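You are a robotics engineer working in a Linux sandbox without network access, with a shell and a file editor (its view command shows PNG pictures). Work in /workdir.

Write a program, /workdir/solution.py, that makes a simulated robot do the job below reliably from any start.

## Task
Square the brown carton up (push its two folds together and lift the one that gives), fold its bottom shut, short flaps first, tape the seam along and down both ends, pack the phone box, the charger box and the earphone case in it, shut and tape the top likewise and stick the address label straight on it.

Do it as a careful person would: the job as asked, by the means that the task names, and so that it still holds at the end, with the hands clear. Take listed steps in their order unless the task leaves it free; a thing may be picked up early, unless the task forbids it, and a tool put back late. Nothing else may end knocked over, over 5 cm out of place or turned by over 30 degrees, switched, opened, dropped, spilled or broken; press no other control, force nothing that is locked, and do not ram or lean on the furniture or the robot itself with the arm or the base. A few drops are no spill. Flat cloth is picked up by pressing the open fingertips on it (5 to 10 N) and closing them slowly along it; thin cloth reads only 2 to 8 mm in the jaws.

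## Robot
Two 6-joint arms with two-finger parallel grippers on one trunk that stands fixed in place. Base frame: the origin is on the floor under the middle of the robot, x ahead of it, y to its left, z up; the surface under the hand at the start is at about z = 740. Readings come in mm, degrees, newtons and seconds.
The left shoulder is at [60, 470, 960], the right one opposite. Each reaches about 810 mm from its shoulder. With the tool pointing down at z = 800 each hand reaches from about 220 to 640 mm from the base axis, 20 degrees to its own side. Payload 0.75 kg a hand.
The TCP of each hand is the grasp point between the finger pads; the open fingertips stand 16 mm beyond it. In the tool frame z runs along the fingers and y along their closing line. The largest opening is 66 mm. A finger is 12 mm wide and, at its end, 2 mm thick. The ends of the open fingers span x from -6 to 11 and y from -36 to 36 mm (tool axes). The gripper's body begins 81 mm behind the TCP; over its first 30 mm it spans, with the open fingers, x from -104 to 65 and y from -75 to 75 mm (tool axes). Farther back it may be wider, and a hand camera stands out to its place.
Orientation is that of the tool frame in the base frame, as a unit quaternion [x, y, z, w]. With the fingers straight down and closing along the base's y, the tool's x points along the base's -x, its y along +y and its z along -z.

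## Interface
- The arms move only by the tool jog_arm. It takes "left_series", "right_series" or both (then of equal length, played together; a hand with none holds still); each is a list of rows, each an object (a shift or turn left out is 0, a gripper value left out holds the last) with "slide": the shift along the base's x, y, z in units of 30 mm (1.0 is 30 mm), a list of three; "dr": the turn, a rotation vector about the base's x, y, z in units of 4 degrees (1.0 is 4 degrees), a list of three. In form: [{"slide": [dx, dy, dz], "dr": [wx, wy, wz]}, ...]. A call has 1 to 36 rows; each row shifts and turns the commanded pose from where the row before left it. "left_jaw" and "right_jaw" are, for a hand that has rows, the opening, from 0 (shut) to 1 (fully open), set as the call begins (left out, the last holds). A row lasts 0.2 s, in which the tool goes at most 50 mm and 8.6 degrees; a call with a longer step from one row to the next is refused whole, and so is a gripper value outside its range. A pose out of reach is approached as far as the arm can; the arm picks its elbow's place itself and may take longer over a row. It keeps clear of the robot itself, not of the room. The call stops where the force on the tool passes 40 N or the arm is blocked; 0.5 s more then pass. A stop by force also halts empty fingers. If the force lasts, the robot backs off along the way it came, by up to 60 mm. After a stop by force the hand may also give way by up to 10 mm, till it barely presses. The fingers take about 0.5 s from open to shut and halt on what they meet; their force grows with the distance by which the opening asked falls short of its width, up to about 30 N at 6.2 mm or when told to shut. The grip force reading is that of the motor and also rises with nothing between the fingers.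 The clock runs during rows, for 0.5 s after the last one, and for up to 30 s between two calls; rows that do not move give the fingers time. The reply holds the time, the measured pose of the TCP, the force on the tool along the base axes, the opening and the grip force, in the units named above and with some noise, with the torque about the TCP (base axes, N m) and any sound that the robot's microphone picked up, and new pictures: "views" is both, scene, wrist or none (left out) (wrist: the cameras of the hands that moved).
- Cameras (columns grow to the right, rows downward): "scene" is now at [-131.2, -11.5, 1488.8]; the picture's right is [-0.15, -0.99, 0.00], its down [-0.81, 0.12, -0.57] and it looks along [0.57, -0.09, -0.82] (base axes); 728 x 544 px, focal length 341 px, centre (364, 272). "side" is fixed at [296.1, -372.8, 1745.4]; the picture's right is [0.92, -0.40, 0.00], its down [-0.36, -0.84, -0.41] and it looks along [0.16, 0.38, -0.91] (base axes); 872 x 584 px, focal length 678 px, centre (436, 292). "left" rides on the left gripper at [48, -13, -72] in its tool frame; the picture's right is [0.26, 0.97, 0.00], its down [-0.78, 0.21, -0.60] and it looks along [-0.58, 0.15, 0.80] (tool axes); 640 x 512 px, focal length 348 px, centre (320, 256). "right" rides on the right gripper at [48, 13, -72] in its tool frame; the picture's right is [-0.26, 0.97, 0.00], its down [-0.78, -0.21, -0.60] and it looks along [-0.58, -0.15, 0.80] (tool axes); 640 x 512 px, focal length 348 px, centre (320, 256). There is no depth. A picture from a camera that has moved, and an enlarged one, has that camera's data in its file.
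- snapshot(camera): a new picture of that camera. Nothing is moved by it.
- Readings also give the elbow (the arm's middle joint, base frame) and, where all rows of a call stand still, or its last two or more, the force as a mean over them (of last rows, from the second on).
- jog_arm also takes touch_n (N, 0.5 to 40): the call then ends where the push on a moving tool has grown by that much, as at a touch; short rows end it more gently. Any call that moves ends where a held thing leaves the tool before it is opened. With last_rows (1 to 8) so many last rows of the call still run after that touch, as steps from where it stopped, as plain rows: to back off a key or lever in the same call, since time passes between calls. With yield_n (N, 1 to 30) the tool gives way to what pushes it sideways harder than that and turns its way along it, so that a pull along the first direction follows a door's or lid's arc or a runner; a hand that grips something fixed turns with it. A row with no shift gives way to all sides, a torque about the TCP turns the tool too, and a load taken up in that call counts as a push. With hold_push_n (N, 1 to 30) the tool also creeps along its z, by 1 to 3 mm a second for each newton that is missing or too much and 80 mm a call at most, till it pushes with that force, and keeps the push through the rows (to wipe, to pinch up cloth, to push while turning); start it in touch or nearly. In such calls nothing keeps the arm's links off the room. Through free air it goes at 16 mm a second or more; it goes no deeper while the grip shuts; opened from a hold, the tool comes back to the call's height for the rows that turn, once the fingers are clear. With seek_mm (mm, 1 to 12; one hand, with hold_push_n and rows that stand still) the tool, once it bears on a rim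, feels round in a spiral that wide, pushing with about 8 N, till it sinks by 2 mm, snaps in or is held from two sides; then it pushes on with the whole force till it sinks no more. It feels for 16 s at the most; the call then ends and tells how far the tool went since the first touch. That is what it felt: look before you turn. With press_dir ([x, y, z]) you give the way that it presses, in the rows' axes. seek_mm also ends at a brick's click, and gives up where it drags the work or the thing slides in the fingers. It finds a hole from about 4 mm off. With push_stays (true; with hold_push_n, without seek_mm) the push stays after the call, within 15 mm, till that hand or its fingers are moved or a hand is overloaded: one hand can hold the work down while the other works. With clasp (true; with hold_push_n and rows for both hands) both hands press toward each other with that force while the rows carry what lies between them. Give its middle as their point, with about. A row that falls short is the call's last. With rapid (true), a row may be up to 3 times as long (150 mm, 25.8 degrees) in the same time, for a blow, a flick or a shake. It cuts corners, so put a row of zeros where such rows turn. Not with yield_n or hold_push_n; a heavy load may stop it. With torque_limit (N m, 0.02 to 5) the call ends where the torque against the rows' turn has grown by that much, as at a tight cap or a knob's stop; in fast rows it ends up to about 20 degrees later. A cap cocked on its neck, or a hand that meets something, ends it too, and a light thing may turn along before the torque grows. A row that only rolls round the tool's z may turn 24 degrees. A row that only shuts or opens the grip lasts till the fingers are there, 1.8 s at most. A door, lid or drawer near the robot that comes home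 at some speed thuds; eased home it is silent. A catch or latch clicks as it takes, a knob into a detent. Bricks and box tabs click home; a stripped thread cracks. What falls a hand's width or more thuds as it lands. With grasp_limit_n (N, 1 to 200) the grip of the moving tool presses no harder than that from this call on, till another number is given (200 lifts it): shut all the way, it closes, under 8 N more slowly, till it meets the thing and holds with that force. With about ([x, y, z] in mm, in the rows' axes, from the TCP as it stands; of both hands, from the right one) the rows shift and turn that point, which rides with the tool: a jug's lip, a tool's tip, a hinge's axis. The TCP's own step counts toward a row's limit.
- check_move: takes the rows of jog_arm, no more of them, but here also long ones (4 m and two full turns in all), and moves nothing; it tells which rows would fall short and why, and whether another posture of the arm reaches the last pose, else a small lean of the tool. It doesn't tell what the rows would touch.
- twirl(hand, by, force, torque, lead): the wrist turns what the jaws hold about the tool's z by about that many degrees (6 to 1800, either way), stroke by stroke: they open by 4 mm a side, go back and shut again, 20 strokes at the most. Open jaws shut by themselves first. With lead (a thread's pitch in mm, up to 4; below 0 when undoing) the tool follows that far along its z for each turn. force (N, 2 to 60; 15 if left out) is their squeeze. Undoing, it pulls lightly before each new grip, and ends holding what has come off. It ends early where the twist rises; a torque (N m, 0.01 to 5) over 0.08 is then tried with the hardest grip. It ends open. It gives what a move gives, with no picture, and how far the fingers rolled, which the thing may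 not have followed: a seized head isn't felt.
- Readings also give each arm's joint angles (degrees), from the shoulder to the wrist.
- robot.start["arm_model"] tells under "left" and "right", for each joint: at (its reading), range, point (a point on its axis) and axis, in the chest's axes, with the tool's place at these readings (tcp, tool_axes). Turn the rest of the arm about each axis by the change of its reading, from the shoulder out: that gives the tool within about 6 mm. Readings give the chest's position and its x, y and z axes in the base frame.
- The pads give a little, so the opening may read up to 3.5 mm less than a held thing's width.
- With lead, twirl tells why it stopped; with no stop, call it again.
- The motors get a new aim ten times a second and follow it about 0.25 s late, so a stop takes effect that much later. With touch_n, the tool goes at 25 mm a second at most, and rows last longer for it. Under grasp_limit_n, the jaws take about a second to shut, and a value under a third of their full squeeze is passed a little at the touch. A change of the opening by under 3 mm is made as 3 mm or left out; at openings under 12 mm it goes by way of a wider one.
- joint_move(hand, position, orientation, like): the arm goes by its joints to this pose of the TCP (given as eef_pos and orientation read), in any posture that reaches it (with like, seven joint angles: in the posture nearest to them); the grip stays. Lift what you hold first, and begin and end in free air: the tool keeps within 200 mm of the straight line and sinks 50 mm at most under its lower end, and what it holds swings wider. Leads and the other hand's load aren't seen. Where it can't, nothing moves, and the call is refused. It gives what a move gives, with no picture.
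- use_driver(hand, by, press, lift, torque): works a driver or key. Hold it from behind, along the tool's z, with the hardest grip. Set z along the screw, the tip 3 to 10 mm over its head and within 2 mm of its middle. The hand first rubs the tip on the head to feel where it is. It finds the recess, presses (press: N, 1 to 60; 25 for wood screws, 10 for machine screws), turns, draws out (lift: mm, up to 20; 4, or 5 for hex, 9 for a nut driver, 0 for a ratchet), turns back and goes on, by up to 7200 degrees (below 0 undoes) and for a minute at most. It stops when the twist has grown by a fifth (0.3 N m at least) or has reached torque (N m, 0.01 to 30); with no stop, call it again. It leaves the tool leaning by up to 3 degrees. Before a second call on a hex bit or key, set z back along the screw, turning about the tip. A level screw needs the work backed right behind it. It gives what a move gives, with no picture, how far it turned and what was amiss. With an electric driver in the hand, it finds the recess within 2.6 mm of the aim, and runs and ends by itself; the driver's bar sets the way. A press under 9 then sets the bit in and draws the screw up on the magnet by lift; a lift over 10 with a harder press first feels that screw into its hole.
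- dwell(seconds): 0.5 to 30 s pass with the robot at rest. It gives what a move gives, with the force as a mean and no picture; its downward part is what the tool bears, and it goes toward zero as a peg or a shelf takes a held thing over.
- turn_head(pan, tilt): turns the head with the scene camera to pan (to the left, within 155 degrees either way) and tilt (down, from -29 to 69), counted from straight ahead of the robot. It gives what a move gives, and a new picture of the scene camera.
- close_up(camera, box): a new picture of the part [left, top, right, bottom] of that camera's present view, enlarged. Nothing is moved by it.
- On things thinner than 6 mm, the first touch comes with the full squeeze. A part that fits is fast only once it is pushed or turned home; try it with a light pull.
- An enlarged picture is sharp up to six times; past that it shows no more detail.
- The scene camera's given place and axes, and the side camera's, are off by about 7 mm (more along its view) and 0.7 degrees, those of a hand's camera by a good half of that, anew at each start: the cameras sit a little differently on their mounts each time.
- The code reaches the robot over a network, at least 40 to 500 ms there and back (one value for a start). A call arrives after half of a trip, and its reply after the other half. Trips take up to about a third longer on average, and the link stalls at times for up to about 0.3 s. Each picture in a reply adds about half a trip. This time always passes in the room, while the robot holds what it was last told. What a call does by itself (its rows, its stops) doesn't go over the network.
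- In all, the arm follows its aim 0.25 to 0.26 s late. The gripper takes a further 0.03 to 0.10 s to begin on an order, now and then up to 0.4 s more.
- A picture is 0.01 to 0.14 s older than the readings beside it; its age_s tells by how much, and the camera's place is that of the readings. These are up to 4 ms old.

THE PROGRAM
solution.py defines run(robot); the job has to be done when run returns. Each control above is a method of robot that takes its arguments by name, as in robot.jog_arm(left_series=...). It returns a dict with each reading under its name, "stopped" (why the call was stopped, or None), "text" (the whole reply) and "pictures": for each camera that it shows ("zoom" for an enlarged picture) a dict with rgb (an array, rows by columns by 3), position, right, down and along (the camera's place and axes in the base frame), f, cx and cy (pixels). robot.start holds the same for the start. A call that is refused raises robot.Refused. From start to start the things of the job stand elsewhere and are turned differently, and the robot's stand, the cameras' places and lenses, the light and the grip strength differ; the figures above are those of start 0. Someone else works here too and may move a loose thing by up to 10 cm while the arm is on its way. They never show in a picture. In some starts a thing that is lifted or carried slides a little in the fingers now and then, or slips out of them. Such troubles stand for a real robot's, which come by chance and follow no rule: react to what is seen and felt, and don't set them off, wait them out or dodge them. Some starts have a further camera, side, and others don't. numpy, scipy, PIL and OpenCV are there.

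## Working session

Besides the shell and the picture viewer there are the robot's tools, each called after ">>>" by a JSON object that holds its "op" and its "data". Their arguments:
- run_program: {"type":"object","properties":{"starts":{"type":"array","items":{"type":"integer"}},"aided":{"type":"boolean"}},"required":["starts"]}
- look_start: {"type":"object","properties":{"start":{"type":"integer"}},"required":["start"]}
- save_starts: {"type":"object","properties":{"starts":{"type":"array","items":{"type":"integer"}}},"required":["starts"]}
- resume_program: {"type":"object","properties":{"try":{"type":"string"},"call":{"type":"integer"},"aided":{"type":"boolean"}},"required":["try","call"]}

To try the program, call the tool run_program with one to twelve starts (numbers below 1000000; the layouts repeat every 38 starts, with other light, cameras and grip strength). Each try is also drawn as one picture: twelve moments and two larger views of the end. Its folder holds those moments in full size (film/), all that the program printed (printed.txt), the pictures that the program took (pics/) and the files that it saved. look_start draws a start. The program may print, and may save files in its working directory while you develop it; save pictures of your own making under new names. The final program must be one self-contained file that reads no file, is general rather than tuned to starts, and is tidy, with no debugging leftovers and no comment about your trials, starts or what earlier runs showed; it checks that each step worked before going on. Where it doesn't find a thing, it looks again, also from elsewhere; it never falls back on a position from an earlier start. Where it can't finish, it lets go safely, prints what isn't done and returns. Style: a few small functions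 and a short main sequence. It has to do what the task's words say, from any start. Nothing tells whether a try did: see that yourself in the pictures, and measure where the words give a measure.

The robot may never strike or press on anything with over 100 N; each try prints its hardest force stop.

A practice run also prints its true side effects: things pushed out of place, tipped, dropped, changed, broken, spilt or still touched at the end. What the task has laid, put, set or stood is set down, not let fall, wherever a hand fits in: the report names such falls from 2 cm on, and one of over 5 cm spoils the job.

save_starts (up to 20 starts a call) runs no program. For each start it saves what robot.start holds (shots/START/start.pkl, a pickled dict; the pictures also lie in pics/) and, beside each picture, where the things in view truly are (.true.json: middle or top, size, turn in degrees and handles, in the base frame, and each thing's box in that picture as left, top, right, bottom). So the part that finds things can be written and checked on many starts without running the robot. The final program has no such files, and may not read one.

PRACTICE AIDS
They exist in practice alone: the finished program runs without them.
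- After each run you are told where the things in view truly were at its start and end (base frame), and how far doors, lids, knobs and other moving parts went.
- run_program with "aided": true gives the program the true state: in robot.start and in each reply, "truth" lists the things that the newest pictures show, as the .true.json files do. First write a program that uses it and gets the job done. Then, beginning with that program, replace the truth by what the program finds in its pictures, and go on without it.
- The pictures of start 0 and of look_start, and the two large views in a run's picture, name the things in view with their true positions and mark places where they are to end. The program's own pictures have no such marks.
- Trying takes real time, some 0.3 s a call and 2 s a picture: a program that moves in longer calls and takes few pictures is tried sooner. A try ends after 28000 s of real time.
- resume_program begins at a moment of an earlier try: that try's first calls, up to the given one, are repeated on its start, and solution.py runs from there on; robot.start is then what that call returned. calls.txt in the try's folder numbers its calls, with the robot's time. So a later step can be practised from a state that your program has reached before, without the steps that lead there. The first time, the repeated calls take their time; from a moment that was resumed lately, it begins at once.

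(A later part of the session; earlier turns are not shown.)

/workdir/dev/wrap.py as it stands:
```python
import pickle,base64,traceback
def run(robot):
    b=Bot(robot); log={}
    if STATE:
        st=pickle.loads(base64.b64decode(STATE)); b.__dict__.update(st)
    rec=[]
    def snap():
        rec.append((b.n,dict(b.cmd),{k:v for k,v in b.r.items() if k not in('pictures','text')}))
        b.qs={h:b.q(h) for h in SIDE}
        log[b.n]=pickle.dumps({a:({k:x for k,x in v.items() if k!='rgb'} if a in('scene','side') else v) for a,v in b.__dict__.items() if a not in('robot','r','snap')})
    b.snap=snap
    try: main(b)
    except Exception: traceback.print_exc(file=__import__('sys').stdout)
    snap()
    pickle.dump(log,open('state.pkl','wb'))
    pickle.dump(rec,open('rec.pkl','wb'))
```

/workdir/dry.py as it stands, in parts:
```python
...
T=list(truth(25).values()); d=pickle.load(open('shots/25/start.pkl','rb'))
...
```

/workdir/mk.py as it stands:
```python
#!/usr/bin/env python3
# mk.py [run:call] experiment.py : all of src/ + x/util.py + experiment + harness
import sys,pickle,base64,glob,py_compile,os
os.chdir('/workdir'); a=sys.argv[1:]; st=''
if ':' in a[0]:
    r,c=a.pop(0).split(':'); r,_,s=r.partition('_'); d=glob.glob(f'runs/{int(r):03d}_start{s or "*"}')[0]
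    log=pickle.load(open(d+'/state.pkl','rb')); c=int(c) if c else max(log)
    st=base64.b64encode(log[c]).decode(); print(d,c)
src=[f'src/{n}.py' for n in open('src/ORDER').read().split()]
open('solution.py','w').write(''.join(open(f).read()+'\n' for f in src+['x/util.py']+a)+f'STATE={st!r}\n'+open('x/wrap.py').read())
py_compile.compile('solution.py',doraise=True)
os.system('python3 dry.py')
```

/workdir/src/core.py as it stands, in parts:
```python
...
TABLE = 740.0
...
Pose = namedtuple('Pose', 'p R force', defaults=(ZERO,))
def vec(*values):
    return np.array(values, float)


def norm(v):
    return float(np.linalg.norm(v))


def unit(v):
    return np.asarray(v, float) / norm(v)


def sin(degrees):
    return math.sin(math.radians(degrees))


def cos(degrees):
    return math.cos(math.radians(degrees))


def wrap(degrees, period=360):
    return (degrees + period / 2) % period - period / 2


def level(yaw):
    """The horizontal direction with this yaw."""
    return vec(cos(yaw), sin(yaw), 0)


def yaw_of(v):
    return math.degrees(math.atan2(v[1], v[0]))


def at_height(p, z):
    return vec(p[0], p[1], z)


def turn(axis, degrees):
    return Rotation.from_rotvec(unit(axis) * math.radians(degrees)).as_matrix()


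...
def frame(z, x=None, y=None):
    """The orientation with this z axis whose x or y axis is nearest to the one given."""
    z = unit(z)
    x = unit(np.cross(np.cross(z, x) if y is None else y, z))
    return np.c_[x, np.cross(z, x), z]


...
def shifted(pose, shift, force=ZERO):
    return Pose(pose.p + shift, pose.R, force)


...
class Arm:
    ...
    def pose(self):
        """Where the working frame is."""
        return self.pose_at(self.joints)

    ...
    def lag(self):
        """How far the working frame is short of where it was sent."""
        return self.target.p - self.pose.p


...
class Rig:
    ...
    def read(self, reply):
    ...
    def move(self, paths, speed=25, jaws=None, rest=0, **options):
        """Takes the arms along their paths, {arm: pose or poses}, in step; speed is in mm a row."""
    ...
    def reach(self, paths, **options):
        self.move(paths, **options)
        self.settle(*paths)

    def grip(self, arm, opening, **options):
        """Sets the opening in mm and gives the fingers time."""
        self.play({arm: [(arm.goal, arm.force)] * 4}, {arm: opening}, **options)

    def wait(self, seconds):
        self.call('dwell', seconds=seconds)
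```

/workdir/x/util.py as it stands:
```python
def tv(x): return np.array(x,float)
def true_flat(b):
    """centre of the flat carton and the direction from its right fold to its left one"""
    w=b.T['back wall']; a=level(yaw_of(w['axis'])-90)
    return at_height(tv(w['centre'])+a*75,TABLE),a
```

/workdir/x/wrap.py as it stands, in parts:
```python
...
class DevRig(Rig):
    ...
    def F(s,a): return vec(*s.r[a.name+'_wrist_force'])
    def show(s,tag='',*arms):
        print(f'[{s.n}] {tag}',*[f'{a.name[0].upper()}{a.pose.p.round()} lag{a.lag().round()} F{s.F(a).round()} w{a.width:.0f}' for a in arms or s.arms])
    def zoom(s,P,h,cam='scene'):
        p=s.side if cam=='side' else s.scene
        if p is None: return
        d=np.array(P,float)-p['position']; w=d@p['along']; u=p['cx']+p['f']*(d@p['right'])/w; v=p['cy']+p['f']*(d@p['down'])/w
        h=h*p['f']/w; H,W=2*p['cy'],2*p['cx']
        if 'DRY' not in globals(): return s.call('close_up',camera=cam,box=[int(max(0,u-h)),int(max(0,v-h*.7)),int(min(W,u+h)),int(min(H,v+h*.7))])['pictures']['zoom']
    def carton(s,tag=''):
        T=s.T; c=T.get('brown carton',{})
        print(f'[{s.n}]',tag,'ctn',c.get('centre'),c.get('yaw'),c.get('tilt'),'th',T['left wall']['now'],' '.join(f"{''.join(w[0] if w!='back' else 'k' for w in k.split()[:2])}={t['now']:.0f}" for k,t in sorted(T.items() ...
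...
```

View /workdir/tmp/a.png

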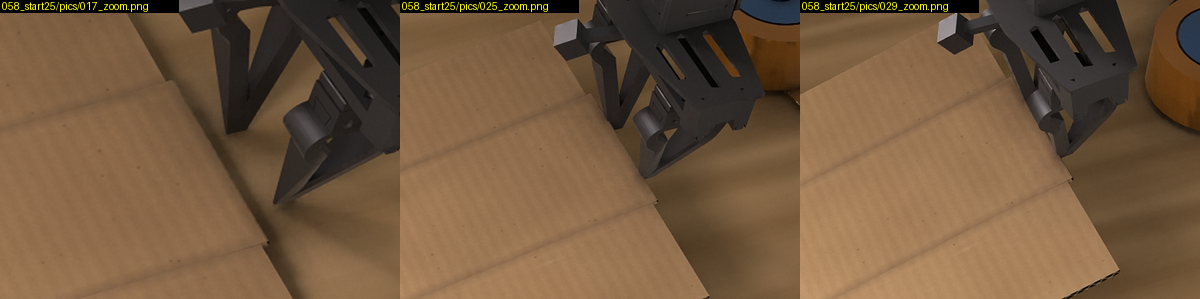

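```bash
cd /workdir
cat >> src/core.py <<'E'

def leaning(toward, lean, x=None, y=None):
    """Fingers down, with the hand tipped toward this horizontal direction."""
    return frame(-Z * cos(lean) - toward * sin(lean), x=x, y=y)

E
cat > x/p2.py <<'E'
def main(b):
    L,R=b.arms
    for ll,thin,rl in ((35,1,45),(25,0,45),(35,1,33),(40,0,45),(35,1,20),(25,0,33)):
        c,a=true_flat(b); n=np.cross(a,Z)
        RL=leaning(a,ll,x=-X) if thin else leaning(a,ll,x=-a); RR=leaning(-a,rl,x=-a)
        def P(out,z,f=0,dn=0,up=0): return {L:Pose(c+a*(190+out)+Z*z,RL,-a*f-Z*dn),R:Pose(c-a*(190+out)+Z*(z+up),RR,a*f-Z*dn*(up==0))}
        b.move(P(15,60),jaws={L:0 if thin else 44,R:44}); b.move(P(15,16),speed=15); b.move(P(15,3,0,4),speed=6); b.show(f'down {ll} {thin} {rl}')
        out=[]
        for f,dn,up in ((5,3,0),(10,2,0),(15,2,0),(15,2,12),(21,2,12),(21,2,30)):
            b.move(P(0,3,f,dn,up),speed=4); th=b.T['left wall']['now']; out.append((f,up,th,b.T['brown carton']['tilt']))
            if th>6: break
        b.show(); print(out)
        b.move(P(0,3),speed=5); b.move(P(20,15),speed=8); b.move(P(20,60)); b.carton('rest')
        if b.T['left wall']['now']>2.1:
            b.move({R:[Pose(c-a*100+Z*120,RR),Pose(c-a*100+Z*14,RR,-Z*10)]}); b.move({R:Pose(c-a*100+Z*70,RR)}); b.carton('flattened')
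E
./mk.py 58:10 x/p2.py; sed -n 6,14p runs/058_start25/calls.txt
```

```text
dry left: [43. 34. 79. 10. 29. -4.] .. [ 51.  45. 100.  72.  46. 131.] right: [ -12.   14.  125.   16.   16. -153.] .. [ 11.  34. 142.  85.  58.  81.]
runs/058_start25 10
6 12.9 s jog_arm
7 14.4 s jog_arm
8 18.6 s jog_arm
9 20.3 s jog_arm
10 21.4 s jog_arm
11 22.5 s jog_arm
12 23.9 s jog_arm
13 25.2 s jog_arm
14 25.6 s close_up
```

>>> {"op": "resume_program", "data": {"try": "058_start25", "call": 10, "aided": true}}

```text
start 25: the program ran to its end; ended at 75 s after 27 calls; force stops 1, the hardest at 40 N; side effects: post gun is still touched; picture: runs/059_start25/film.png
truly, at the start (base frame, mm): brown carton middle [430.0, -145.0, 742.0], turned -90.0 degrees; phone box middle [320.0, 80.0, 757.0], turned -88.0 degrees; brown carton inside top [388.0, -145.0, 818.0], turned -90.0 degrees; charger box middle [396.0, 152.0, 757.0], turned 4.0 degrees; earphone case middle [604.0, -40.0, 752.0], turned -114.0 degrees; address label middle [585.0, 80.0, 815.0], turned -90.0 degrees; brown carton back wall middle [430.0, -295.0, 751.0], turned to 178.0 degrees (shut 90.0, open 0.0); brown carton back top flap middle [516.0, -295.0, 751.0], turned to 0.0 degrees (shut 90.0, open 0.0); brown carton back bottom flap middle [344.0, -295.0, 751.0], turned to 0.0 degrees (shut 90.0, open 0.0); brown carton front top flap middle [516.0, -145.0, 742.0], turned to 0.0 degrees (shut 90.0, open 0.0); brown carton left wall middle [430.0, -110.0, 748.0], turned to 2.0 degrees (shut 90.0, open 0.0); brown carton left top flap middle [512.0, -110.0, 748.0], turned to 0.0 degrees (shut 90.0, open 0.0); brown carton front bottom flap middle [344.0, -145.0, 742.0], turned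 to 0.0 degrees (shut 90.0, open 0.0); brown carton left bottom flap middle [348.0, -110.0, 748.0], turned to 0.0 degrees (shut 90.0, open 0.0); blue tape gun middle [464.0, -543.0, 769.0], turned 5.0 degrees; yellow test lead middle [325.0, 336.0, 743.0]
truly, at the end (base frame, mm): brown carton middle [404.0, -118.0, 742.0], turned -76.0 degrees; phone box middle [291.0, 100.0, 757.0], turned -93.0 degrees; brown carton inside top [363.0, -128.0, 818.0], turned -76.0 degrees; charger box middle [392.0, 139.0, 757.0], turned 3.0 degrees; earphone case middle [604.0, -40.0, 752.0], turned -114.0 degrees; address label middle [585.0, 80.0, 815.0], turned -90.0 degrees; brown carton right wall middle [448.0, -298.0, 744.0], turned to 2.0 degrees (shut 90.0, open 0.0); brown carton left wall middle [396.0, -84.0, 748.0], turned to 2.0 degrees (shut 90.0, open 0.0); brown carton right top flap middle [528.0, -278.0, 744.0], turned to 0.1 degrees (shut 90.0, open 0.0); brown carton back wall middle [439.0, -263.0, 751.0], turned to 178.0 degrees (shut 90.0, open 0.0); brown carton right bottom flap middle [368.0, -317.0, 744.0], turned to 0.1 degrees (shut 90.0, open 0.0); brown carton left bottom flap middle [316.0, -103.0, 748.0], turned to 0.1 degrees (shut 90.0, open 0.0); brown carton left top flap middle [476.0, -64.0, 749.0], turned to -0.5 degrees (shut 90.0, open 0.0); blue tape gun middle [464.0, -534.0, 772.0], turned 6.0 degrees; brown carton back top flap middle [523.0, -243.0, 751.0], turned to 0.2 degrees (shut 90.0, open 0.0); brown carton back bottom flap middle [355.0, -284.0, 751.0], turned to 0.3 degrees (shut 90.0, open 0.0)
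truly, parts that move: brown carton back wall turns from 90 (shut) to 0 (open) degrees: 178 at the start, 173.3 to 178 on the way, 178 at the end; brown carton back top flap turns from 90 (shut) to 0 (open) degrees: 0 at the start, 0 to 0.2 on the way, 0.2 at the end; brown carton back bottom flap turns from 90 (shut) to 0 (open) degrees: 0 at the start, -0.3 to 0.3 on the way, 0.3 at the end; brown carton front top flap turns from 90 (shut) to 0 (open) degrees: 0 at the start, 0 to 0.3 on the way, 0.3 at the end; brown carton left wall turns from 90 (shut) to 0 (open) degrees: 2 at the start, 2 to 6.7 on the way, 2 at the end; brown carton left top flap turns from 90 (shut) to 0 (open) degrees: 0 at the start, -0.5 to 0 on the way, -0.5 at the end; brown carton front bottom flap turns from 90 (shut) to 0 (open) degrees: 0 at the start, 0 to 0.5 on the way, 0.3 at the end; brown carton left bottom flap turns from 90 (shut) to 0 (open) degrees: 0 at the start, -0.1 to 0.1 on the way, 0.1 at the end
[13] down 35 1 45 L[381.  32. 743.] lag[-1.  0. -0.] F[-10.   8.  16.] w0 R[ 382. -378.  743.] lag[-2.  0. -0.] F[-8. -3. 19.] w44
[18]  L[381.  12. 745.] lag[-1.  5. -2.] F[-4. 23.  1.] w0 R[ 377. -360.  755.] lag[ 3. -3. -0.] F[  2. -18.  -6.] w44
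[(5, 0, 2.0, 0), (10, 0, 2.0, 0), (15, 0, 2.3, 0), (15, 12, 5.9, 1), (21, 12, 6.7, 0)]
[21] rest ctn [388.0, -70.0, 774.0] -83.0 8 th 2.0 
[24] down 25 0 45 L[377.  64. 743.] lag[-6. -4. -0.] F[-4.  8. 13.] w44 R[ 428. -344.  750.] lag[-4. -3. -7.] F[-9. -2. 26.] w44
[30]  L[358.   9. 757.] lag[ 14.  35. -14.] F[ 0. -1. -2.] w44 R[ 403. -292.  773.] lag[ 19. -40.   0.] F[ 6.  0. -8.] w44
[(5, 0, 2.0, 2), (10, 0, 2.0, 2), (15, 0, 2.0, 3), (15, 12, 2.0, 1), (21, 12, 2.0, 1), (21, 30, 2.0, 0)]
[33] rest ctn [404.0, -119.0, 742.0] -76.0 0 th 2.0 
[36] down 35 1 33 L[375.   9. 743.] lag[-0. -0. -0.] F[-7. 13. 20.] w0 R[ 471. -384.  745.] lag[-2. -6. -2.] F[-8.  2. 14.] w44
STOP 37 stopped in row 4 (left hand): the force on the tool passed its limit at 40 N (the readings are from after the 
Traceback (most recent call last):
  File "solution.py", line 310, in main
    b.move(P(0,3,f,dn,up),speed=4); th=b.T['left wall']['now']; out.append((f,up,th,b.T['brown carton']['tilt']))
    ~~~~~~^^^^^^^^^^^^^^^^^^^^^^^^
  File "solution.py", line 236, in move
    self.play({arm: track[1:] + track[-1:] * rest for arm, track in tracks.items()}, jaws, **options)
    ~~~~~~~~~^^^^^^^^^^^^^^^^^^^^^^^^^^^^^^^^^^^^^^^^^^^^^^^^^^^^^^^^^^^^^^^^^^^^^^^^^^^^^^^^^^^^^^^^
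  File "solution.py", line 340, in play
    Rig.play(s,*a,**k); s.snap()
    ~~~~~~~~^^^^^^^^^^
  File "solution.py", line 263, in play
    raise Trouble(reply['stopped'] or 'an arm was in its own way or the other one\'s')
<run_path>.Trouble: stopped in row 4 (left hand): the force on the tool passed its limit at 40 N (the readings are from after the stop); the commanded pose is now the measured one
[37] end L[376.   3. 745.] lag[0. 0. 0.] F[ 3. -3. -0.] w0 R[ 471. -377.  746.] lag[0. 0. 0.] F[-6.  3.  3.] w44
```

```bash
cd /workdir; cat > x/p2.py <<'E'
def main(b):
    L,R=b.arms
    for ll,thin,rl in ((35,1,36),(35,1,27),(25,1,40),(25,0,40),(38,0,40),(35,1,52),(15,1,40),(35,1,15)):
        c,a=true_flat(b); n=np.cross(a,Z)
        RL=leaning(a,ll,x=-X) if thin else leaning(a,ll,x=-a); RR=leaning(-a,rl,x=-a)
        def P(out,z,f=0,dn=0,up=0): return {L:Pose(c+a*(189+out)+Z*z,RL,-a*f-Z*dn),R:Pose(c-a*(189+out)+Z*(z+up),RR,a*f-Z*dn*(up==0))}
        b.move(P(15,60),jaws={L:0 if thin else 44,R:44}); b.move([{k:v for k,v in P(15,16).items()}][0],speed=15); b.move(P(15,3,0,4),speed=6)
        out=[]
        for f,dn,up in ((10,3,0),(10,2,8),(15,2,8),(21,2,8)):
            b.move(P(0,3,f,dn,up),speed=4); th=b.T['left wall']['now']; out.append((f,up,th,b.T['brown carton']['tilt']))
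            if th>3.5: break
        print(ll,thin,rl,out,c,a,L.pose.p[2].round(),R.pose.p[2].round())
        b.move(P(0,3,3,2),speed=5); b.move(P(25,5),speed=8); b.move(P(25,60))
E
./mk.py 58:10 x/p2.py
```

```text
dry left: [43. 34. 76. 10. 29. -6.] .. [ 51.  47.  99.  68.  50. 131.] right: [ -15.   13.  123.   16.   19. -158.] .. [ 11.  38. 139.  66.  63.  81.]
runs/058_start25 10
```

>>> {"op": "resume_program", "data": {"try": "058_start25", "call": 10, "aided": true}}

```text
start 25: the program ran to its end; ended at 49 s after 14 calls; force stops 1, the hardest at 40 N; side effects: post carton is still touched; post carton right is still touched; picture: runs/060_start25/film.png
truly, at the start (base frame, mm): brown carton middle [430.0, -145.0, 742.0], turned -90.0 degrees; phone box middle [320.0, 80.0, 757.0], turned -88.0 degrees; brown carton inside top [388.0, -145.0, 818.0], turned -90.0 degrees; charger box middle [396.0, 152.0, 757.0], turned 4.0 degrees; earphone case middle [604.0, -40.0, 752.0], turned -114.0 degrees; address label middle [585.0, 80.0, 815.0], turned -90.0 degrees; brown carton back wall middle [430.0, -295.0, 751.0], turned to 178.0 degrees (shut 90.0, open 0.0); brown carton back top flap middle [516.0, -295.0, 751.0], turned to 0.0 degrees (shut 90.0, open 0.0); brown carton back bottom flap middle [344.0, -295.0, 751.0], turned to 0.0 degrees (shut 90.0, open 0.0); brown carton front top flap middle [516.0, -145.0, 742.0], turned to 0.0 degrees (shut 90.0, open 0.0); brown carton left wall middle [430.0, -110.0, 748.0], turned to 2.0 degrees (shut 90.0, open 0.0); brown carton left top flap middle [512.0, -110.0, 748.0], turned to 0.0 degrees (shut 90.0, open 0.0); brown carton front bottom flap middle [344.0,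 -145.0, 742.0], turned to 0.0 degrees (shut 90.0, open 0.0); brown carton left bottom flap middle [348.0, -110.0, 748.0], turned to 0.0 degrees (shut 90.0, open 0.0); blue tape gun middle [464.0, -543.0, 769.0], turned 5.0 degrees; yellow test lead middle [325.0, 336.0, 743.0]
truly, at the end (base frame, mm): brown carton middle [404.0, -71.0, 769.0], turned -82.0 degrees; phone box middle [318.0, 81.0, 764.0], turned -83.0 degrees; brown carton inside top [384.0, -72.0, 855.0], turned -82.0 degrees; charger box middle [390.0, 157.0, 757.0], turned 4.0 degrees; earphone case middle [604.0, -40.0, 752.0], turned -114.0 degrees; address label middle [585.0, 80.0, 815.0], turned -90.0 degrees; brown carton right wall middle [432.0, -254.0, 779.0], turned to 3.4 degrees (shut 90.0, open 0.0); brown carton left wall middle [401.0, -36.0, 776.0], turned to 3.4 degrees (shut 90.0, open 0.0); brown carton right bottom flap middle [353.0, -265.0, 802.0], turned to 0.1 degrees (shut 90.0, open 0.0); brown carton left bottom flap middle [322.0, -47.0, 799.0], turned to 0.0 degrees (shut 90.0, open 0.0); brown carton back wall middle [429.0, -219.0, 786.0], turned to 176.6 degrees (shut 90.0, open 0.0); brown carton left top flap middle [480.0, -25.0, 758.0], turned to -6.4 degrees (shut 90.0, open 0.0); brown carton right top flap middle [511.0, -243.0, 758.0], turned to 1.3 degrees (shut 90.0, open 0.0); brown carton back bottom flap middle [347.0, -230.0, 810.0], turned to 0.0 degrees (shut 90.0, open 0.0); brown carton front bottom flap middle [321.0, -83.0, 793.0], turned to 0.2 degrees (shut 90.0, open 0.0); brown carton front top flap middle [487.0, -60.0, 751.0], turned to 7.3 degrees (shut 90.0, open 0.0)
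truly, parts that move: brown carton back wall turns from 90 (shut) to 0 (open) degrees: 178 at the start, 175.6 to 178 on the way, 176.6 at the end; brown carton back top flap turns from 90 (shut) to 0 (open) degrees: 0 at the start, -1.4 to 0 on the way, -1.3 at the end; brown carton back bottom flap turns from 90 (shut) to 0 (open) degrees: 0 at the start, 0 to 0 on the way, 0 at the end; brown carton front top flap turns from 90 (shut) to 0 (open) degrees: 0 at the start, 0 to 8.6 on the way, 7.3 at the end; brown carton left wall turns from 90 (shut) to 0 (open) degrees: 2 at the start, 2 to 4.4 on the way, 3.4 at the end; brown carton left top flap turns from 90 (shut) to 0 (open) degrees: 0 at the start, -7.7 to 0 on the way, -6.4 at the end; brown carton front bottom flap turns from 90 (shut) to 0 (open) degrees: 0 at the start, 0 to 0.2 on the way, 0.2 at the end; brown carton left bottom flap turns from 90 (shut) to 0 (open) degrees: 0 at the start, 0 to 0 on the way, 0 at the end
35 1 36 [(10, 0, 2.0, 0), (10, 8, 3.5, 0), (15, 8, 4.4, 0)] [ 380. -173.  740.] [0. 1. 0.] 745.0 749.0
STOP 24 stopped in row 2 (left hand): the force on the tool passed its limit at 40 N (the readings are from after the 
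Traceback (most recent call last):
  File "solution.py", line 310, in main
    b.move(P(0,3,f,dn,up),speed=4); th=b.T['left wall']['now']; out.append((f,up,th,b.T['brown carton']['tilt']))
    ~~~~~~^^^^^^^^^^^^^^^^^^^^^^^^
  File "solution.py", line 236, in move
    self.play({arm: track[1:] + track[-1:] * rest for arm, track in tracks.items()}, jaws, **options)
    ~~~~~~~~~^^^^^^^^^^^^^^^^^^^^^^^^^^^^^^^^^^^^^^^^^^^^^^^^^^^^^^^^^^^^^^^^^^^^^^^^^^^^^^^^^^^^^^^^
  File "solution.py", line 338, in play
    Rig.play(s,*a,**k); s.snap()
    ~~~~~~~~^^^^^^^^^^
  File "solution.py", line 263, in play
    raise Trouble(reply['stopped'] or 'an arm was in its own way or the other one\'s')
<run_path>.Trouble: stopped in row 2 (left hand): the force on the tool passed its limit at 40 N (the readings are from after the stop); the commanded pose is now the measured one
[24] end L[390.  38. 766.] lag[0. 0. 0.] F[-2.  3.  4.] w0 R[ 430. -329.  743.] lag[0. 0. 0.] F[-1. -1.  1.] w44
```

View /workdir/runs/060_start25/film.png

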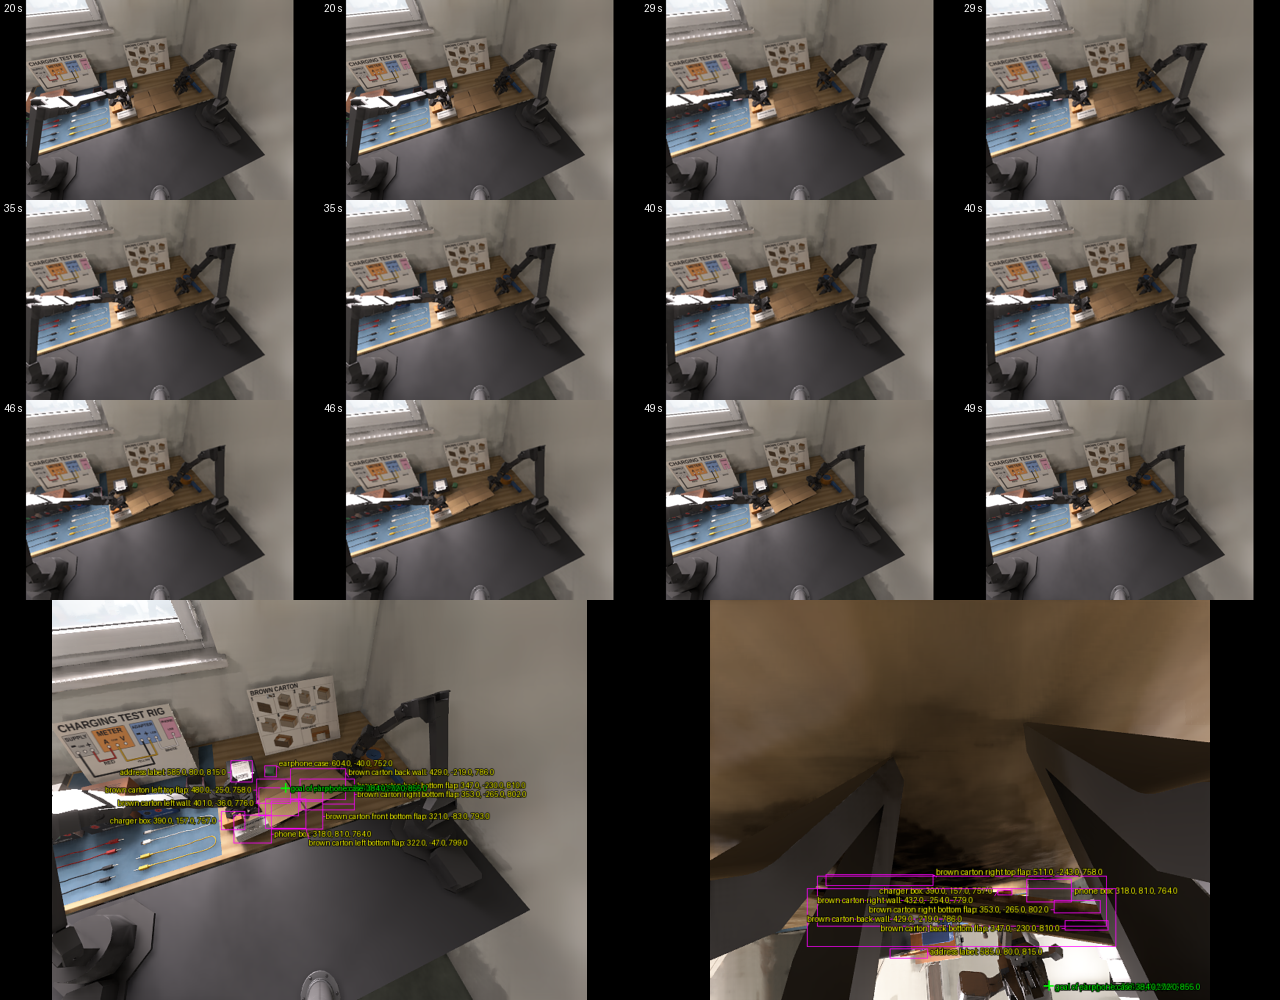

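```bash
cd /workdir
cat > x/p3.py <<'E'
def main(b):
    L,R=b.arms
    c,a=true_flat(b); n=np.cross(a,Z); F0=c+a*185
    def ramp(th,*pts): return float(np.interp(th,pts[::2],pts[1::2]))
    def P(th,f,out=0,up=0,dn=0):
        w=-a*cos(th)+Z*sin(th); nl=a*sin(th)+Z*cos(th)
        s=ramp(th,65,0,100,55); ll=ramp(th,40,35,90,45,125,57)
        pl=F0+Z*3+w*s+a*4+nl*ramp(th,65,0,100,2)
        K=F0-a*220+w*150+Z*4
        RR=leaning(-a,ramp(th,8,40,45,17,85,15,125,-15),x=-a)
        pr=K+RR[:,0]*8+RR[:,2]*ramp(th,45,0,85,18)+Z*ramp(th,0,-1,10,-3,40,0)
        d=unit(pl-K); d=unit(d+a*ramp(th,0,5,15,0))
        return {L:Pose(pl+a*out+Z*up,leaning(a,ll,x=-n),-a*f*(d@a)-Z*(dn+ramp(th,60,2,80,0)*(f>0))),R:Pose(pr-a*out+Z*up,RR,d*f-Z*dn)}
    b.move(P(0,0,15,60),jaws={L:0,R:44}); b.move(P(0,0,15,13),speed=15); b.move(P(0,0,15,0,4),speed=6); b.show('down')
    b.move(P(0,10,0,0,2),speed=4)
    last=0
    for th in (6,20,45,70,90,110,125):
        ths=np.linspace(last,th,4)[1:]; last=th
        S=[P(t,ramp(t,6,15,30,11,60,8)) for t in ths]
        b.move({k:[s[k] for s in S] for k in b.arms},speed=8); b.show(th); b.carton()
        if th in(45,90,125): b.zoom(F0-a*120+Z*100,220)
    for i in range(2): b.wait(30); b.carton('wait')
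    b.show()
    S=[P(t,ramp(t,95,0,125,6)) for t in (115,105,95,90)]
    b.move({k:[s[k] for s in S] for k in b.arms},speed=8); b.carton('back')
    b.move(P(90,0,40,20)); b.carton('free'); b.wait(10); b.carton()
E
./mk.py 58:10 x/p3.py
```

```text
dry left: [ 37.  33.  79.  10.  29. -50.] .. [ 51.  45. 108. 100.  46. 131.] right: [  -9.    8.   75.  -10.   17. -150.] .. [ 51.  36. 140.  75.  81.  81.]
runs/058_start25 10
```

>>> {"op": "resume_program", "data": {"try": "058_start25", "call": 10, "aided": true}}

```text
start 25: the program ran to its end; ended at 110 s after 19 calls; force stops 1, the hardest at 40 N; side effects: none; picture: runs/061_start25/film.png
truly, at the start (base frame, mm): brown carton middle [430.0, -145.0, 742.0], turned -90.0 degrees; phone box middle [320.0, 80.0, 757.0], turned -88.0 degrees; brown carton inside top [388.0, -145.0, 818.0], turned -90.0 degrees; charger box middle [396.0, 152.0, 757.0], turned 4.0 degrees; earphone case middle [604.0, -40.0, 752.0], turned -114.0 degrees; address label middle [585.0, 80.0, 815.0], turned -90.0 degrees; brown carton back wall middle [430.0, -295.0, 751.0], turned to 178.0 degrees (shut 90.0, open 0.0); brown carton back top flap middle [516.0, -295.0, 751.0], turned to 0.0 degrees (shut 90.0, open 0.0); brown carton back bottom flap middle [344.0, -295.0, 751.0], turned to 0.0 degrees (shut 90.0, open 0.0); brown carton front top flap middle [516.0, -145.0, 742.0], turned to 0.0 degrees (shut 90.0, open 0.0); brown carton left wall middle [430.0, -110.0, 748.0], turned to 2.0 degrees (shut 90.0, open 0.0); brown carton left top flap middle [512.0, -110.0, 748.0], turned to 0.0 degrees (shut 90.0, open 0.0); brown carton front bottom flap middle [344.0, -145.0, 742.0], turned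 to 0.0 degrees (shut 90.0, open 0.0); brown carton left bottom flap middle [348.0, -110.0, 748.0], turned to 0.0 degrees (shut 90.0, open 0.0); blue tape gun middle [464.0, -543.0, 769.0], turned 5.0 degrees; yellow test lead middle [325.0, 336.0, 743.0]
truly, at the end (base frame, mm): brown carton middle [386.0, -116.0, 742.0], turned -86.0 degrees; phone box middle [315.0, 83.0, 757.0], turned -90.0 degrees; brown carton inside top [344.0, -119.0, 818.0], turned -86.0 degrees; charger box middle [397.0, 130.0, 757.0], turned 3.0 degrees; earphone case middle [604.0, -40.0, 752.0], turned -114.0 degrees; address label middle [585.0, 80.0, 815.0], turned -90.0 degrees; brown carton left wall middle [378.0, -1.0, 819.0], turned to 92.4 degrees (shut 90.0, open 0.0); brown carton left top flap middle [460.0, 5.0, 819.0], turned to -0.0 degrees (shut 90.0, open 0.0); brown carton right wall middle [394.0, -224.0, 819.0], turned to 92.4 degrees (shut 90.0, open 0.0); brown carton left bottom flap middle [295.0, -7.0, 819.0], turned to -0.0 degrees (shut 90.0, open 0.0); brown carton right top flap middle [476.0, -218.0, 819.0], turned to 0.0 degrees (shut 90.0, open 0.0); brown carton right bottom flap middle [311.0, -230.0, 819.0], turned to 0.0 degrees (shut 90.0, open 0.0); brown carton back wall middle [385.0, -109.0, 895.0], turned to 87.6 degrees (shut 90.0, open 0.0); brown carton back top flap middle [472.0, -103.0, 895.0], turned to 0.0 degrees (shut 90.0, open 0.0); brown carton back bottom flap middle [299.0, -115.0, 895.0], turned to 0.0 degrees (shut 90.0, open 0.0); brown carton front top flap middle [472.0, -109.0, 742.0], turned to 0.5 degrees (shut 90.0, open 0.0)
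truly, parts that move: brown carton back wall turns from 90 (shut) to 0 (open) degrees: 178 at the start, 45 to 178 on the way, 87.6 at the end; brown carton back top flap turns from 90 (shut) to 0 (open) degrees: 0 at the start, 0 to 0 on the way, 0 at the end; brown carton back bottom flap turns from 90 (shut) to 0 (open) degrees: 0 at the start, 0 to 0 on the way, 0 at the end; brown carton front top flap turns from 90 (shut) to 0 (open) degrees: 0 at the start, 0 to 0.5 on the way, 0.5 at the end; brown carton left wall turns from 90 (shut) to 0 (open) degrees: 2 at the start, 2 to 135 on the way, 92.4 at the end; brown carton left top flap turns from 90 (shut) to 0 (open) degrees: 0 at the start, 0 to 0 on the way, -0 at the end; brown carton front bottom flap turns from 90 (shut) to 0 (open) degrees: 0 at the start, 0 to 0.1 on the way, 0.1 at the end; brown carton left bottom flap turns from 90 (shut) to 0 (open) degrees: 0 at the start, 0 to 0 on the way, -0 at the end
[13] down L[380.  31. 743.] lag[-0. -0. -0.] F[-8.  8. 18.] w0 R[ 384. -379.  743.] lag[-4.  0. -5.] F[-12.  -5.  31.] w45
[15] 6 L[379.  10. 745.] lag[ 1.  6. -2.] F[-3. 16.  4.] w0 R[ 378. -364.  751.] lag[2. 0. 2.] F[  6. -14.  -7.] w44
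[15]  ctn [378.0, -101.0, 742.0] -89.0 0 th 4.7 
[16] 20 L[379.   9. 746.] lag[ 1.  7. -3.] F[2. 8. 1.] w0 R[ 379. -356.  789.] lag[1. 1. 0.] F[  5. -12.  -4.] w44
[16]  ctn [378.0, -101.0, 742.0] -89.0 0 th 19.1 
[17] 45 L[377.  10. 745.] lag[ 3.  6. -2.] F[ 3.  2. 10.] w0 R[ 384. -319.  848.] lag[-4. -3. -1.] F[ 1. -7. -1.] w44
[17]  ctn [378.0, -102.0, 742.0] -88.0 0 th 45.7 
[19] 70 L[379.   9. 756.] lag[ 1.  5. -6.] F[3. 2. 3.] w0 R[ 391. -266.  883.] lag[-11.   2. -11.] F[ -5. -12.  18.] w44
[19]  ctn [378.0, -104.0, 748.0] -88.0 3 th 72.8 
[20] 90 L[373.  11. 781.] lag[7. 6. 1.] F[ 5. -2. -7.] w0 R[ 388. -199.  893.] lag[ -8. -14. -19.] F[-5. -8. 23.] w43
[20]  ctn [376.0, -105.0, 759.0] -87.0 9 th 104.8 
[22] 110 L[372.  30. 792.] lag[8. 7. 2.] F[ 3. -0. -1.] w0 R[ 384. -149.  880.] lag[ -4. -17. -13.] F[ 1. -1. 14.] w43
[22]  ctn [377.0, -108.0, 770.0] -88.0 15 th 130.3 
[23] 125 L[378.  45. 789.] lag[ 2.  4. -2.] F[1. 4. 7.] w0 R[ 388. -131.  870.] lag[ -8.  -4. -18.] F[ -9. -15.  23.] w44
[23]  ctn [382.0, -105.0, 765.0] -89.0 12 th 135.0 
STOP 25 stopped (left hand): the force on the tool passed its limit at 40 N (the readings are from after the stop); th
[25] wait ctn [384.0, -105.0, 763.0] -89.0 11 th 135.0 
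[26] wait ctn [385.0, -104.0, 762.0] -89.0 11 th 133.9 
[26]  L[386.  52. 791.] lag[-6. -3. -4.] F[0. 2. 5.] w0 R[ 390. -129.  869.] lag[-10.  -5. -18.] F[-0. -1.  1.] w44
[27] back ctn [386.0, -116.0, 742.0] -86.0 0 th 92.7 
[28] free ctn [386.0, -116.0, 742.0] -86.0 0 th 92.4 
[29]  ctn [386.0, -116.0, 742.0] -86.0 0 th 92.4
```

```bash
cd /workdir
cat > src/square.py <<'E'
# ---------------------------------------------------------------- squaring up

LONG, SHORT, WALL, FLAP, CARD = 220.0, 150.0, 96.0, 76.0, 3.3      # inner sizes of the carton, and its thickness


def ramp(x, *points):
    """Piecewise linear in x, through points given as x, y, x, y, ..."""
    return float(np.interp(x, points[::2], points[1::2]))


def in_step(moments):
    """A list of {arm: pose} as {arm: list of poses}."""
    return {arm: [moment[arm] for moment in moments] for arm in moments[0]}


def at_folds(rig, corner, along, angle, tilt, force, out=0.0, up=0.0, down=0.0):
    """Both hands at the folds of the tube that is open by angle and stands on its lower corner, tilted."""
    left = corner + LONG * (along * cos(tilt) + Z * sin(tilt)) + 3 * Z
    right = corner + SHORT * (Z * sin(angle - tilt) - along * cos(angle - tilt)) + 2 * Z
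    push = force * unit(left - right) * vec(1, 1, ramp(angle, 5, 0, 20, 1))
    lean = ramp(left[2] - TABLE, 5, 29, 45, 48)
    return {rig.left: Pose(left + along * (1 + out) + Z * up, leaning(along, lean, x=np.cross(Z, along)), -push - Z * down),
            rig.right: Pose(right - along * (5 + out) + Z * up, leaning(-along, 40, x=-along), push - Z * down)}


def squeeze_open(rig, centre, along):
    """Pushes the folds together, lifting the right one, until the tube is bent well past square."""
    corner = centre - along * (LONG - SHORT) / 2

    def hands(angle, tilt, force, **offsets):
        return at_folds(rig, corner, along, angle, tilt, force, **offsets)

    rig.move(hands(0, 0, 0, out=18, up=60), jaws={rig.left: 0, rig.right: 44})
    rig.move(hands(0, 0, 0, out=18, up=13), speed=15)
    rig.move(hands(0, 0, 0, out=18, down=3), speed=6)
    rig.move(hands(0, 0, 10, down=2), speed=4)
    rig.show('touch')
    for a in (4, 8, 15, 30, 50, 70, 90, 110, 125):
        rig.move(hands(a, ramp(a, 15, 0, 125, 35), ramp(a, 8, 15, 30, 11, 60, 7)), speed=8); rig.show(a); rig.carton()
    rig.zoom(corner+Z*120,220)
    rig.wait(30); rig.carton()
    rig.wait(30); rig.carton(); rig.show()
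    for a,t,f in ((120,22,6),(112,11,5),(97,4,2),(90,0,0)):
        rig.move(hands(a,t,f),speed=8); rig.carton(a)
    rig.move(hands(90,0,0,out=30,up=20),speed=10); rig.carton('free')

E
echo core square > src/ORDER
cat > x/p4.py <<'E'
def main(b):
    c,a=true_flat(b); squeeze_open(b,c,a)
E
./mk.py 58:10 x/p4.py
```

```text
dry left: [ 43.  33.  79.  10.  30. -27.] .. [ 51.  45.  98.  83.  47. 131.] right: [  -9.    6.  117.   16.   17. -149.] .. [ 25.  32. 140.  74.  54.  81.]
runs/058_start25 10
```

>>> {"op": "resume_program", "data": {"try": "058_start25", "call": 10, "aided": true}}

```text
start 25: the program ran to its end; ended at 121 s after 21 calls; force stops 0; side effects: none; picture: runs/062_start25/film.png
truly, at the start (base frame, mm): brown carton middle [430.0, -145.0, 742.0], turned -90.0 degrees; phone box middle [320.0, 80.0, 757.0], turned -88.0 degrees; brown carton inside top [388.0, -145.0, 818.0], turned -90.0 degrees; charger box middle [396.0, 152.0, 757.0], turned 4.0 degrees; earphone case middle [604.0, -40.0, 752.0], turned -114.0 degrees; address label middle [585.0, 80.0, 815.0], turned -90.0 degrees; brown carton back wall middle [430.0, -295.0, 751.0], turned to 178.0 degrees (shut 90.0, open 0.0); brown carton back top flap middle [516.0, -295.0, 751.0], turned to 0.0 degrees (shut 90.0, open 0.0); brown carton back bottom flap middle [344.0, -295.0, 751.0], turned to 0.0 degrees (shut 90.0, open 0.0); brown carton front top flap middle [516.0, -145.0, 742.0], turned to 0.0 degrees (shut 90.0, open 0.0); brown carton left wall middle [430.0, -110.0, 748.0], turned to 2.0 degrees (shut 90.0, open 0.0); brown carton left top flap middle [512.0, -110.0, 748.0], turned to 0.0 degrees (shut 90.0, open 0.0); brown carton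 front bottom flap middle [344.0, -145.0, 742.0], turned to 0.0 degrees (shut 90.0, open 0.0); brown carton left bottom flap middle [348.0, -110.0, 748.0], turned to 0.0 degrees (shut 90.0, open 0.0); blue tape gun middle [464.0, -543.0, 769.0], turned 5.0 degrees; yellow test lead middle [325.0, 336.0, 743.0]
truly, at the end (base frame, mm): brown carton middle [387.0, -163.0, 742.0], turned -89.0 degrees; phone box middle [315.0, 82.0, 757.0], turned -90.0 degrees; brown carton inside top [345.0, -163.0, 818.0], turned -89.0 degrees; charger box middle [396.0, 152.0, 757.0], turned 4.0 degrees; earphone case middle [604.0, -40.0, 752.0], turned -114.0 degrees; address label middle [585.0, 80.0, 815.0], turned -90.0 degrees; brown carton back wall middle [387.0, -155.0, 895.0], turned to 87.1 degrees (shut 90.0, open 0.0); brown carton right wall middle [388.0, -270.0, 819.0], turned to 92.9 degrees (shut 90.0, open 0.0); brown carton left wall middle [385.0, -47.0, 819.0], turned to 92.9 degrees (shut 90.0, open 0.0); brown carton back bottom flap middle [300.0, -156.0, 895.0], turned to 0.0 degrees (shut 90.0, open 0.0); brown carton right bottom flap middle [306.0, -272.0, 818.0], turned to 0.0 degrees (shut 90.0, open 0.0); brown carton left bottom flap middle [303.0, -48.0, 819.0], turned to 0.0 degrees (shut 90.0, open 0.0); brown carton back top flap middle [473.0, -153.0, 895.0], turned to 0.0 degrees (shut 90.0, open 0.0); brown carton right top flap middle [471.0, -269.0, 818.0], turned to -0.0 degrees (shut 90.0, open 0.0); brown carton left top flap middle [468.0, -46.0, 819.0], turned to 0.0 degrees (shut 90.0, open 0.0); brown carton front bottom flap middle [301.0, -164.0, 742.0], turned to 0.2 degrees (shut 90.0, open 0.0)
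truly, parts that move: brown carton back wall turns from 90 (shut) to 0 (open) degrees: 178 at the start, 45 to 178 on the way, 87.1 at the end; brown carton back top flap turns from 90 (shut) to 0 (open) degrees: 0 at the start, 0 to 0 on the way, 0 at the end; brown carton back bottom flap turns from 90 (shut) to 0 (open) degrees: 0 at the start, 0 to 0 on the way, 0 at the end; brown carton front top flap turns from 90 (shut) to 0 (open) degrees: 0 at the start, 0 to 0 on the way, 0 at the end; brown carton left wall turns from 90 (shut) to 0 (open) degrees: 2 at the start, 2 to 135 on the way, 92.9 at the end; brown carton left top flap turns from 90 (shut) to 0 (open) degrees: 0 at the start, 0 to 0 on the way, 0 at the end; brown carton front bottom flap turns from 90 (shut) to 0 (open) degrees: 0 at the start, 0 to 0.2 on the way, 0.2 at the end; brown carton left bottom flap turns from 90 (shut) to 0 (open) degrees: 0 at the start, 0 to 0 on the way, 0 at the end
[14] touch L[378.   9. 743.] lag[ 2.  4. -0.] F[-5. 14.  4.] w0 R[ 381. -364.  743.] lag[-1.  1. -1.] F[  4. -10.   4.] w44
[15] 4 L[381.   9. 744.] lag[-1.  4. -1.] F[-1. 14. -0.] w0 R[ 378. -363.  751.] lag[2. 1. 2.] F[  6. -15.  -8.] w44
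[15]  ctn [387.0, -100.0, 742.0] -89.0 0 th 4.4 
[16] 8 L[382.   9. 744.] lag[-2.  4. -1.] F[-0. 13. -1.] w0 R[ 380. -362.  761.] lag[0. 0. 1.] F[  6. -15.  -7.] w44
[16]  ctn [388.0, -100.0, 742.0] -89.0 0 th 8.6 
[17] 15 L[382.   8. 745.] lag[-2.  5. -2.] F[-4. 14. -2.] w0 R[ 379. -359.  779.] lag[1. 1. 2.] F[  6. -12.  -6.] w44
[17]  ctn [388.0, -101.0, 743.0] -89.0 0 th 16.0 
[18] 30 L[380.   8. 761.] lag[-0.  4. -0.] F[ 8. -0. -9.] w0 R[ 380. -350.  804.] lag[-0.  1.  2.] F[  5. -12.  -4.] w44
[18]  ctn [386.0, -101.0, 751.0] -88.0 5 th 30.5 
[19] 50 L[381.   6. 786.] lag[-1.  3. -0.] F[ 8. -1. -8.] w0 R[ 382. -329.  836.] lag[-2. -1. -0.] F[-0. -6. -3.] w44
[19]  ctn [386.0, -103.0, 762.0] -88.0 10 th 50.8 
[20] 70 L[383.  -0. 810.] lag[-3.  3. -0.] F[ 1.  5. -7.] w0 R[ 384. -303.  862.] lag[-4. -1. -1.] F[ 1. -4. -2.] w44
[20]  ctn [388.0, -107.0, 774.0] -88.0 17 th 71.5 
[21] 90 L[382.  -9. 833.] lag[-2.  4. -1.] F[ 1.  4. -6.] w0 R[ 383. -268.  881.] lag[-3. -6. -2.] F[ 1. -2. -2.] w44
[21]  ctn [388.0, -112.0, 786.0] -88.0 24 th 93.7 
[22] 110 L[376. -25. 855.] lag[ 4.  8. -1.] F[-0.  1. -6.] w0 R[ 380. -232.  892.] lag[-0. -8. -2.] F[ 2. -1. -4.] w44
[22]  ctn [384.0, -121.0, 797.0] -86.0 30 th 116.2 
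[23] 125 L[374. -36. 870.] lag[ 6.  9. -1.] F[ 2.  0. -6.] w0 R[ 381. -205.  891.] lag[-1. -8.  1.] F[-6. -6.  2.] w44
[23]  ctn [382.0, -127.0, 805.0] -86.0 35 th 131.5 
[25]  ctn [382.0, -127.0, 810.0] -86.0 38 th 134.4 
[26]  ctn [382.0, -127.0, 811.0] -86.0 39 th 135.0 
[26]  L[373. -40. 882.] lag[  7.  13. -13.] F[ 1.  1. -2.] w0 R[ 382. -201.  891.] lag[ -2. -12.   1.] F[ 0. -1.  0.] w44
[27] 120 ctn [386.0, -117.0, 789.0] -89.0 26 th 127.2 
[28] 112 ctn [387.0, -132.0, 771.0] -88.0 16 th 126.9 
[29] 97 ctn [386.0, -154.0, 755.0] -89.0 7 th 118.2 
[30] 90 ctn [387.0, -162.0, 744.0] -89.0 1 th 112.1 
[31] free ctn [387.0, -163.0, 742.0] -89.0 0 th 93.3
```

```bash
cd /workdir
python3 - <<'E'
s=open('src/square.py').read()
i=s.index("    rig.show('touch')")
s=s[:i]+'''    rig.move(in_step([hands(a, ramp(a, 15, 0, 125, 35), ramp(a, 8, 15, 30, 10, 60, 5))
                      for a in (4, 8, 15, 30, 50, 70, 90, 110, 128)]), speed=8)
    rig.wait(30)
    rig.move(in_step([hands(120, 22, 2), hands(108, 11, 0), hands(92, 4, -1), hands(85, 2, 0, out=5)]), speed=8)
    rig.move(hands(90, 0, 0, out=40, up=40), speed=12)


def stand_on_top_flaps(rig, base, along):
    """Takes the lying tube, whose lower wall has its middle at base, by its upper bottom flap and stands it bottom up."""
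    hand, away = rig.right, np.cross(along, Z)
    pinch = base - away * (WALL / 2 + FLAP - 34) + Z * (SHORT + 1.5 * CARD)
    height = WALL + 2 * FLAP - 34

    def pitched(degrees):
        return frame(away * cos(degrees) - Z * sin(degrees), x=-along)

    R = pitched(28)
    before = Pose(pinch - 75 * R[:, 2], R)
    rig.move({rig.left: shifted(rig.left.target, vec(0, 60, 150)), hand: shifted(hand.target, vec(0, -20, 170))})
    rig.swing({hand: shifted(before, 60 * Z)}, jaws={hand: 66})
    rig.reach({hand: before})
    rig.move({hand: Pose(pinch - 8 * Z, R)}, speed=15); rig.show('pre'); rig.carton()
    rig.move({hand: Pose(pinch + 8 * Z, R)}, jaws={hand: 0}, speed=4, rest=2); rig.show('pinched'); rig.carton()
    hanging = at_height(pinch + away * 130, TABLE + height + 30)
    rig.move({hand: [Pose(pinch + (hanging - pinch) * s + Z * 50 * sin(180 * s), pitched(28 + 62 * s))
                     for s in np.linspace(0.1, 1, 10)]}, speed=15); rig.show('hang'); rig.carton()
    start, swing = hanging - away * SHORT / 2, wrap(yaw_of(-SEAM) - yaw_of(along))
    path = [Pose(start + (at_height(SPOT, start[2]) - start) * s + turn(Z, swing * s) @ away * (SHORT + CARD) / 2,
                 turn(Z, swing * s) @ pitched(90)) for s in np.linspace(0.1, 1, 10)]
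    rig.reach({hand: path}); rig.show('turned'); rig.carton()
    rig.move({hand: shifted(path[-1], -32 * Z, -Z)}, speed=6); rig.show('stood'); rig.carton()
    rig.grip(hand, 40)
    rig.move({hand: shifted(path[-1], 60 * Z)}, speed=15); rig.carton()

'''
s=s.replace("\n\ndef ramp","SPOT, SEAM = vec(385, -65, TABLE), level(135)                      # where the carton is worked on, and how it lies there\n\n\ndef ramp",1)
open('src/square.py','w').write(s)
E
cat >> x/util.py <<'E'
def true_box(b):
    """standing box: centre on the table, t, w"""
    if 'DRY' in globals(): return SPOT,SEAM,np.cross(Z,SEAM)
    c=b.T['brown carton']; f=tv(c['centre']); t=level(c['yaw']); th=b.T['left wall']['now']
    w=np.cross(Z,t); s=np.sign((tv(b.T['inside']['top'])-f)@w)
    m=f+s*w*76.6*sin(th)-t*75*cos(th)
    if t@vec(-1,1,0)<0: t=-t
    return at_height(m,TABLE),t,np.cross(Z,t)
def flaps(b,tag='',end='bottom'):
    T=b.T; c,t,w=true_box(b)
    print(b.n,tag,'LRFB',[round(T.get(f'{h} {end} flap',{}).get('now',-999)) for h in('left','right','front','back')],'th',T['left wall']['now'],c[:2].round(),round(yaw_of(t)),T['brown carton']['tilt'],*[f"{a.name[0]} lag{(np.c_[t,w,Z].T@a.lag()).round()} F{norm(b.F(a)):.0f}" for a in b.arms])
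E
cat > x/s1.py <<'E'
def main(b):
    f=b.T['brown carton']; stand_on_top_flaps(b,at_height(f['centre'],TABLE),level(f['yaw']+180)); flaps(b)
    print(b.T['front wall'] if 'front wall' in b.T else '', [ (k,v['centre']) for k,v in b.T.items() if 'wall' in k],b.T['brown carton'])
    b.zoom(SPOT+150*Z,250)
E
./mk.py 62:31 x/s1.py
```

```text
dry left: [39. 17. 96. 30. 34. 15.] .. [44. 35. 99. 38. 49. 23.] right: [  12.   -6.   67.  -81.   54. -101.] .. [ 94.  25. 131.  47.  96.  97.]
runs/062_start25 31
```

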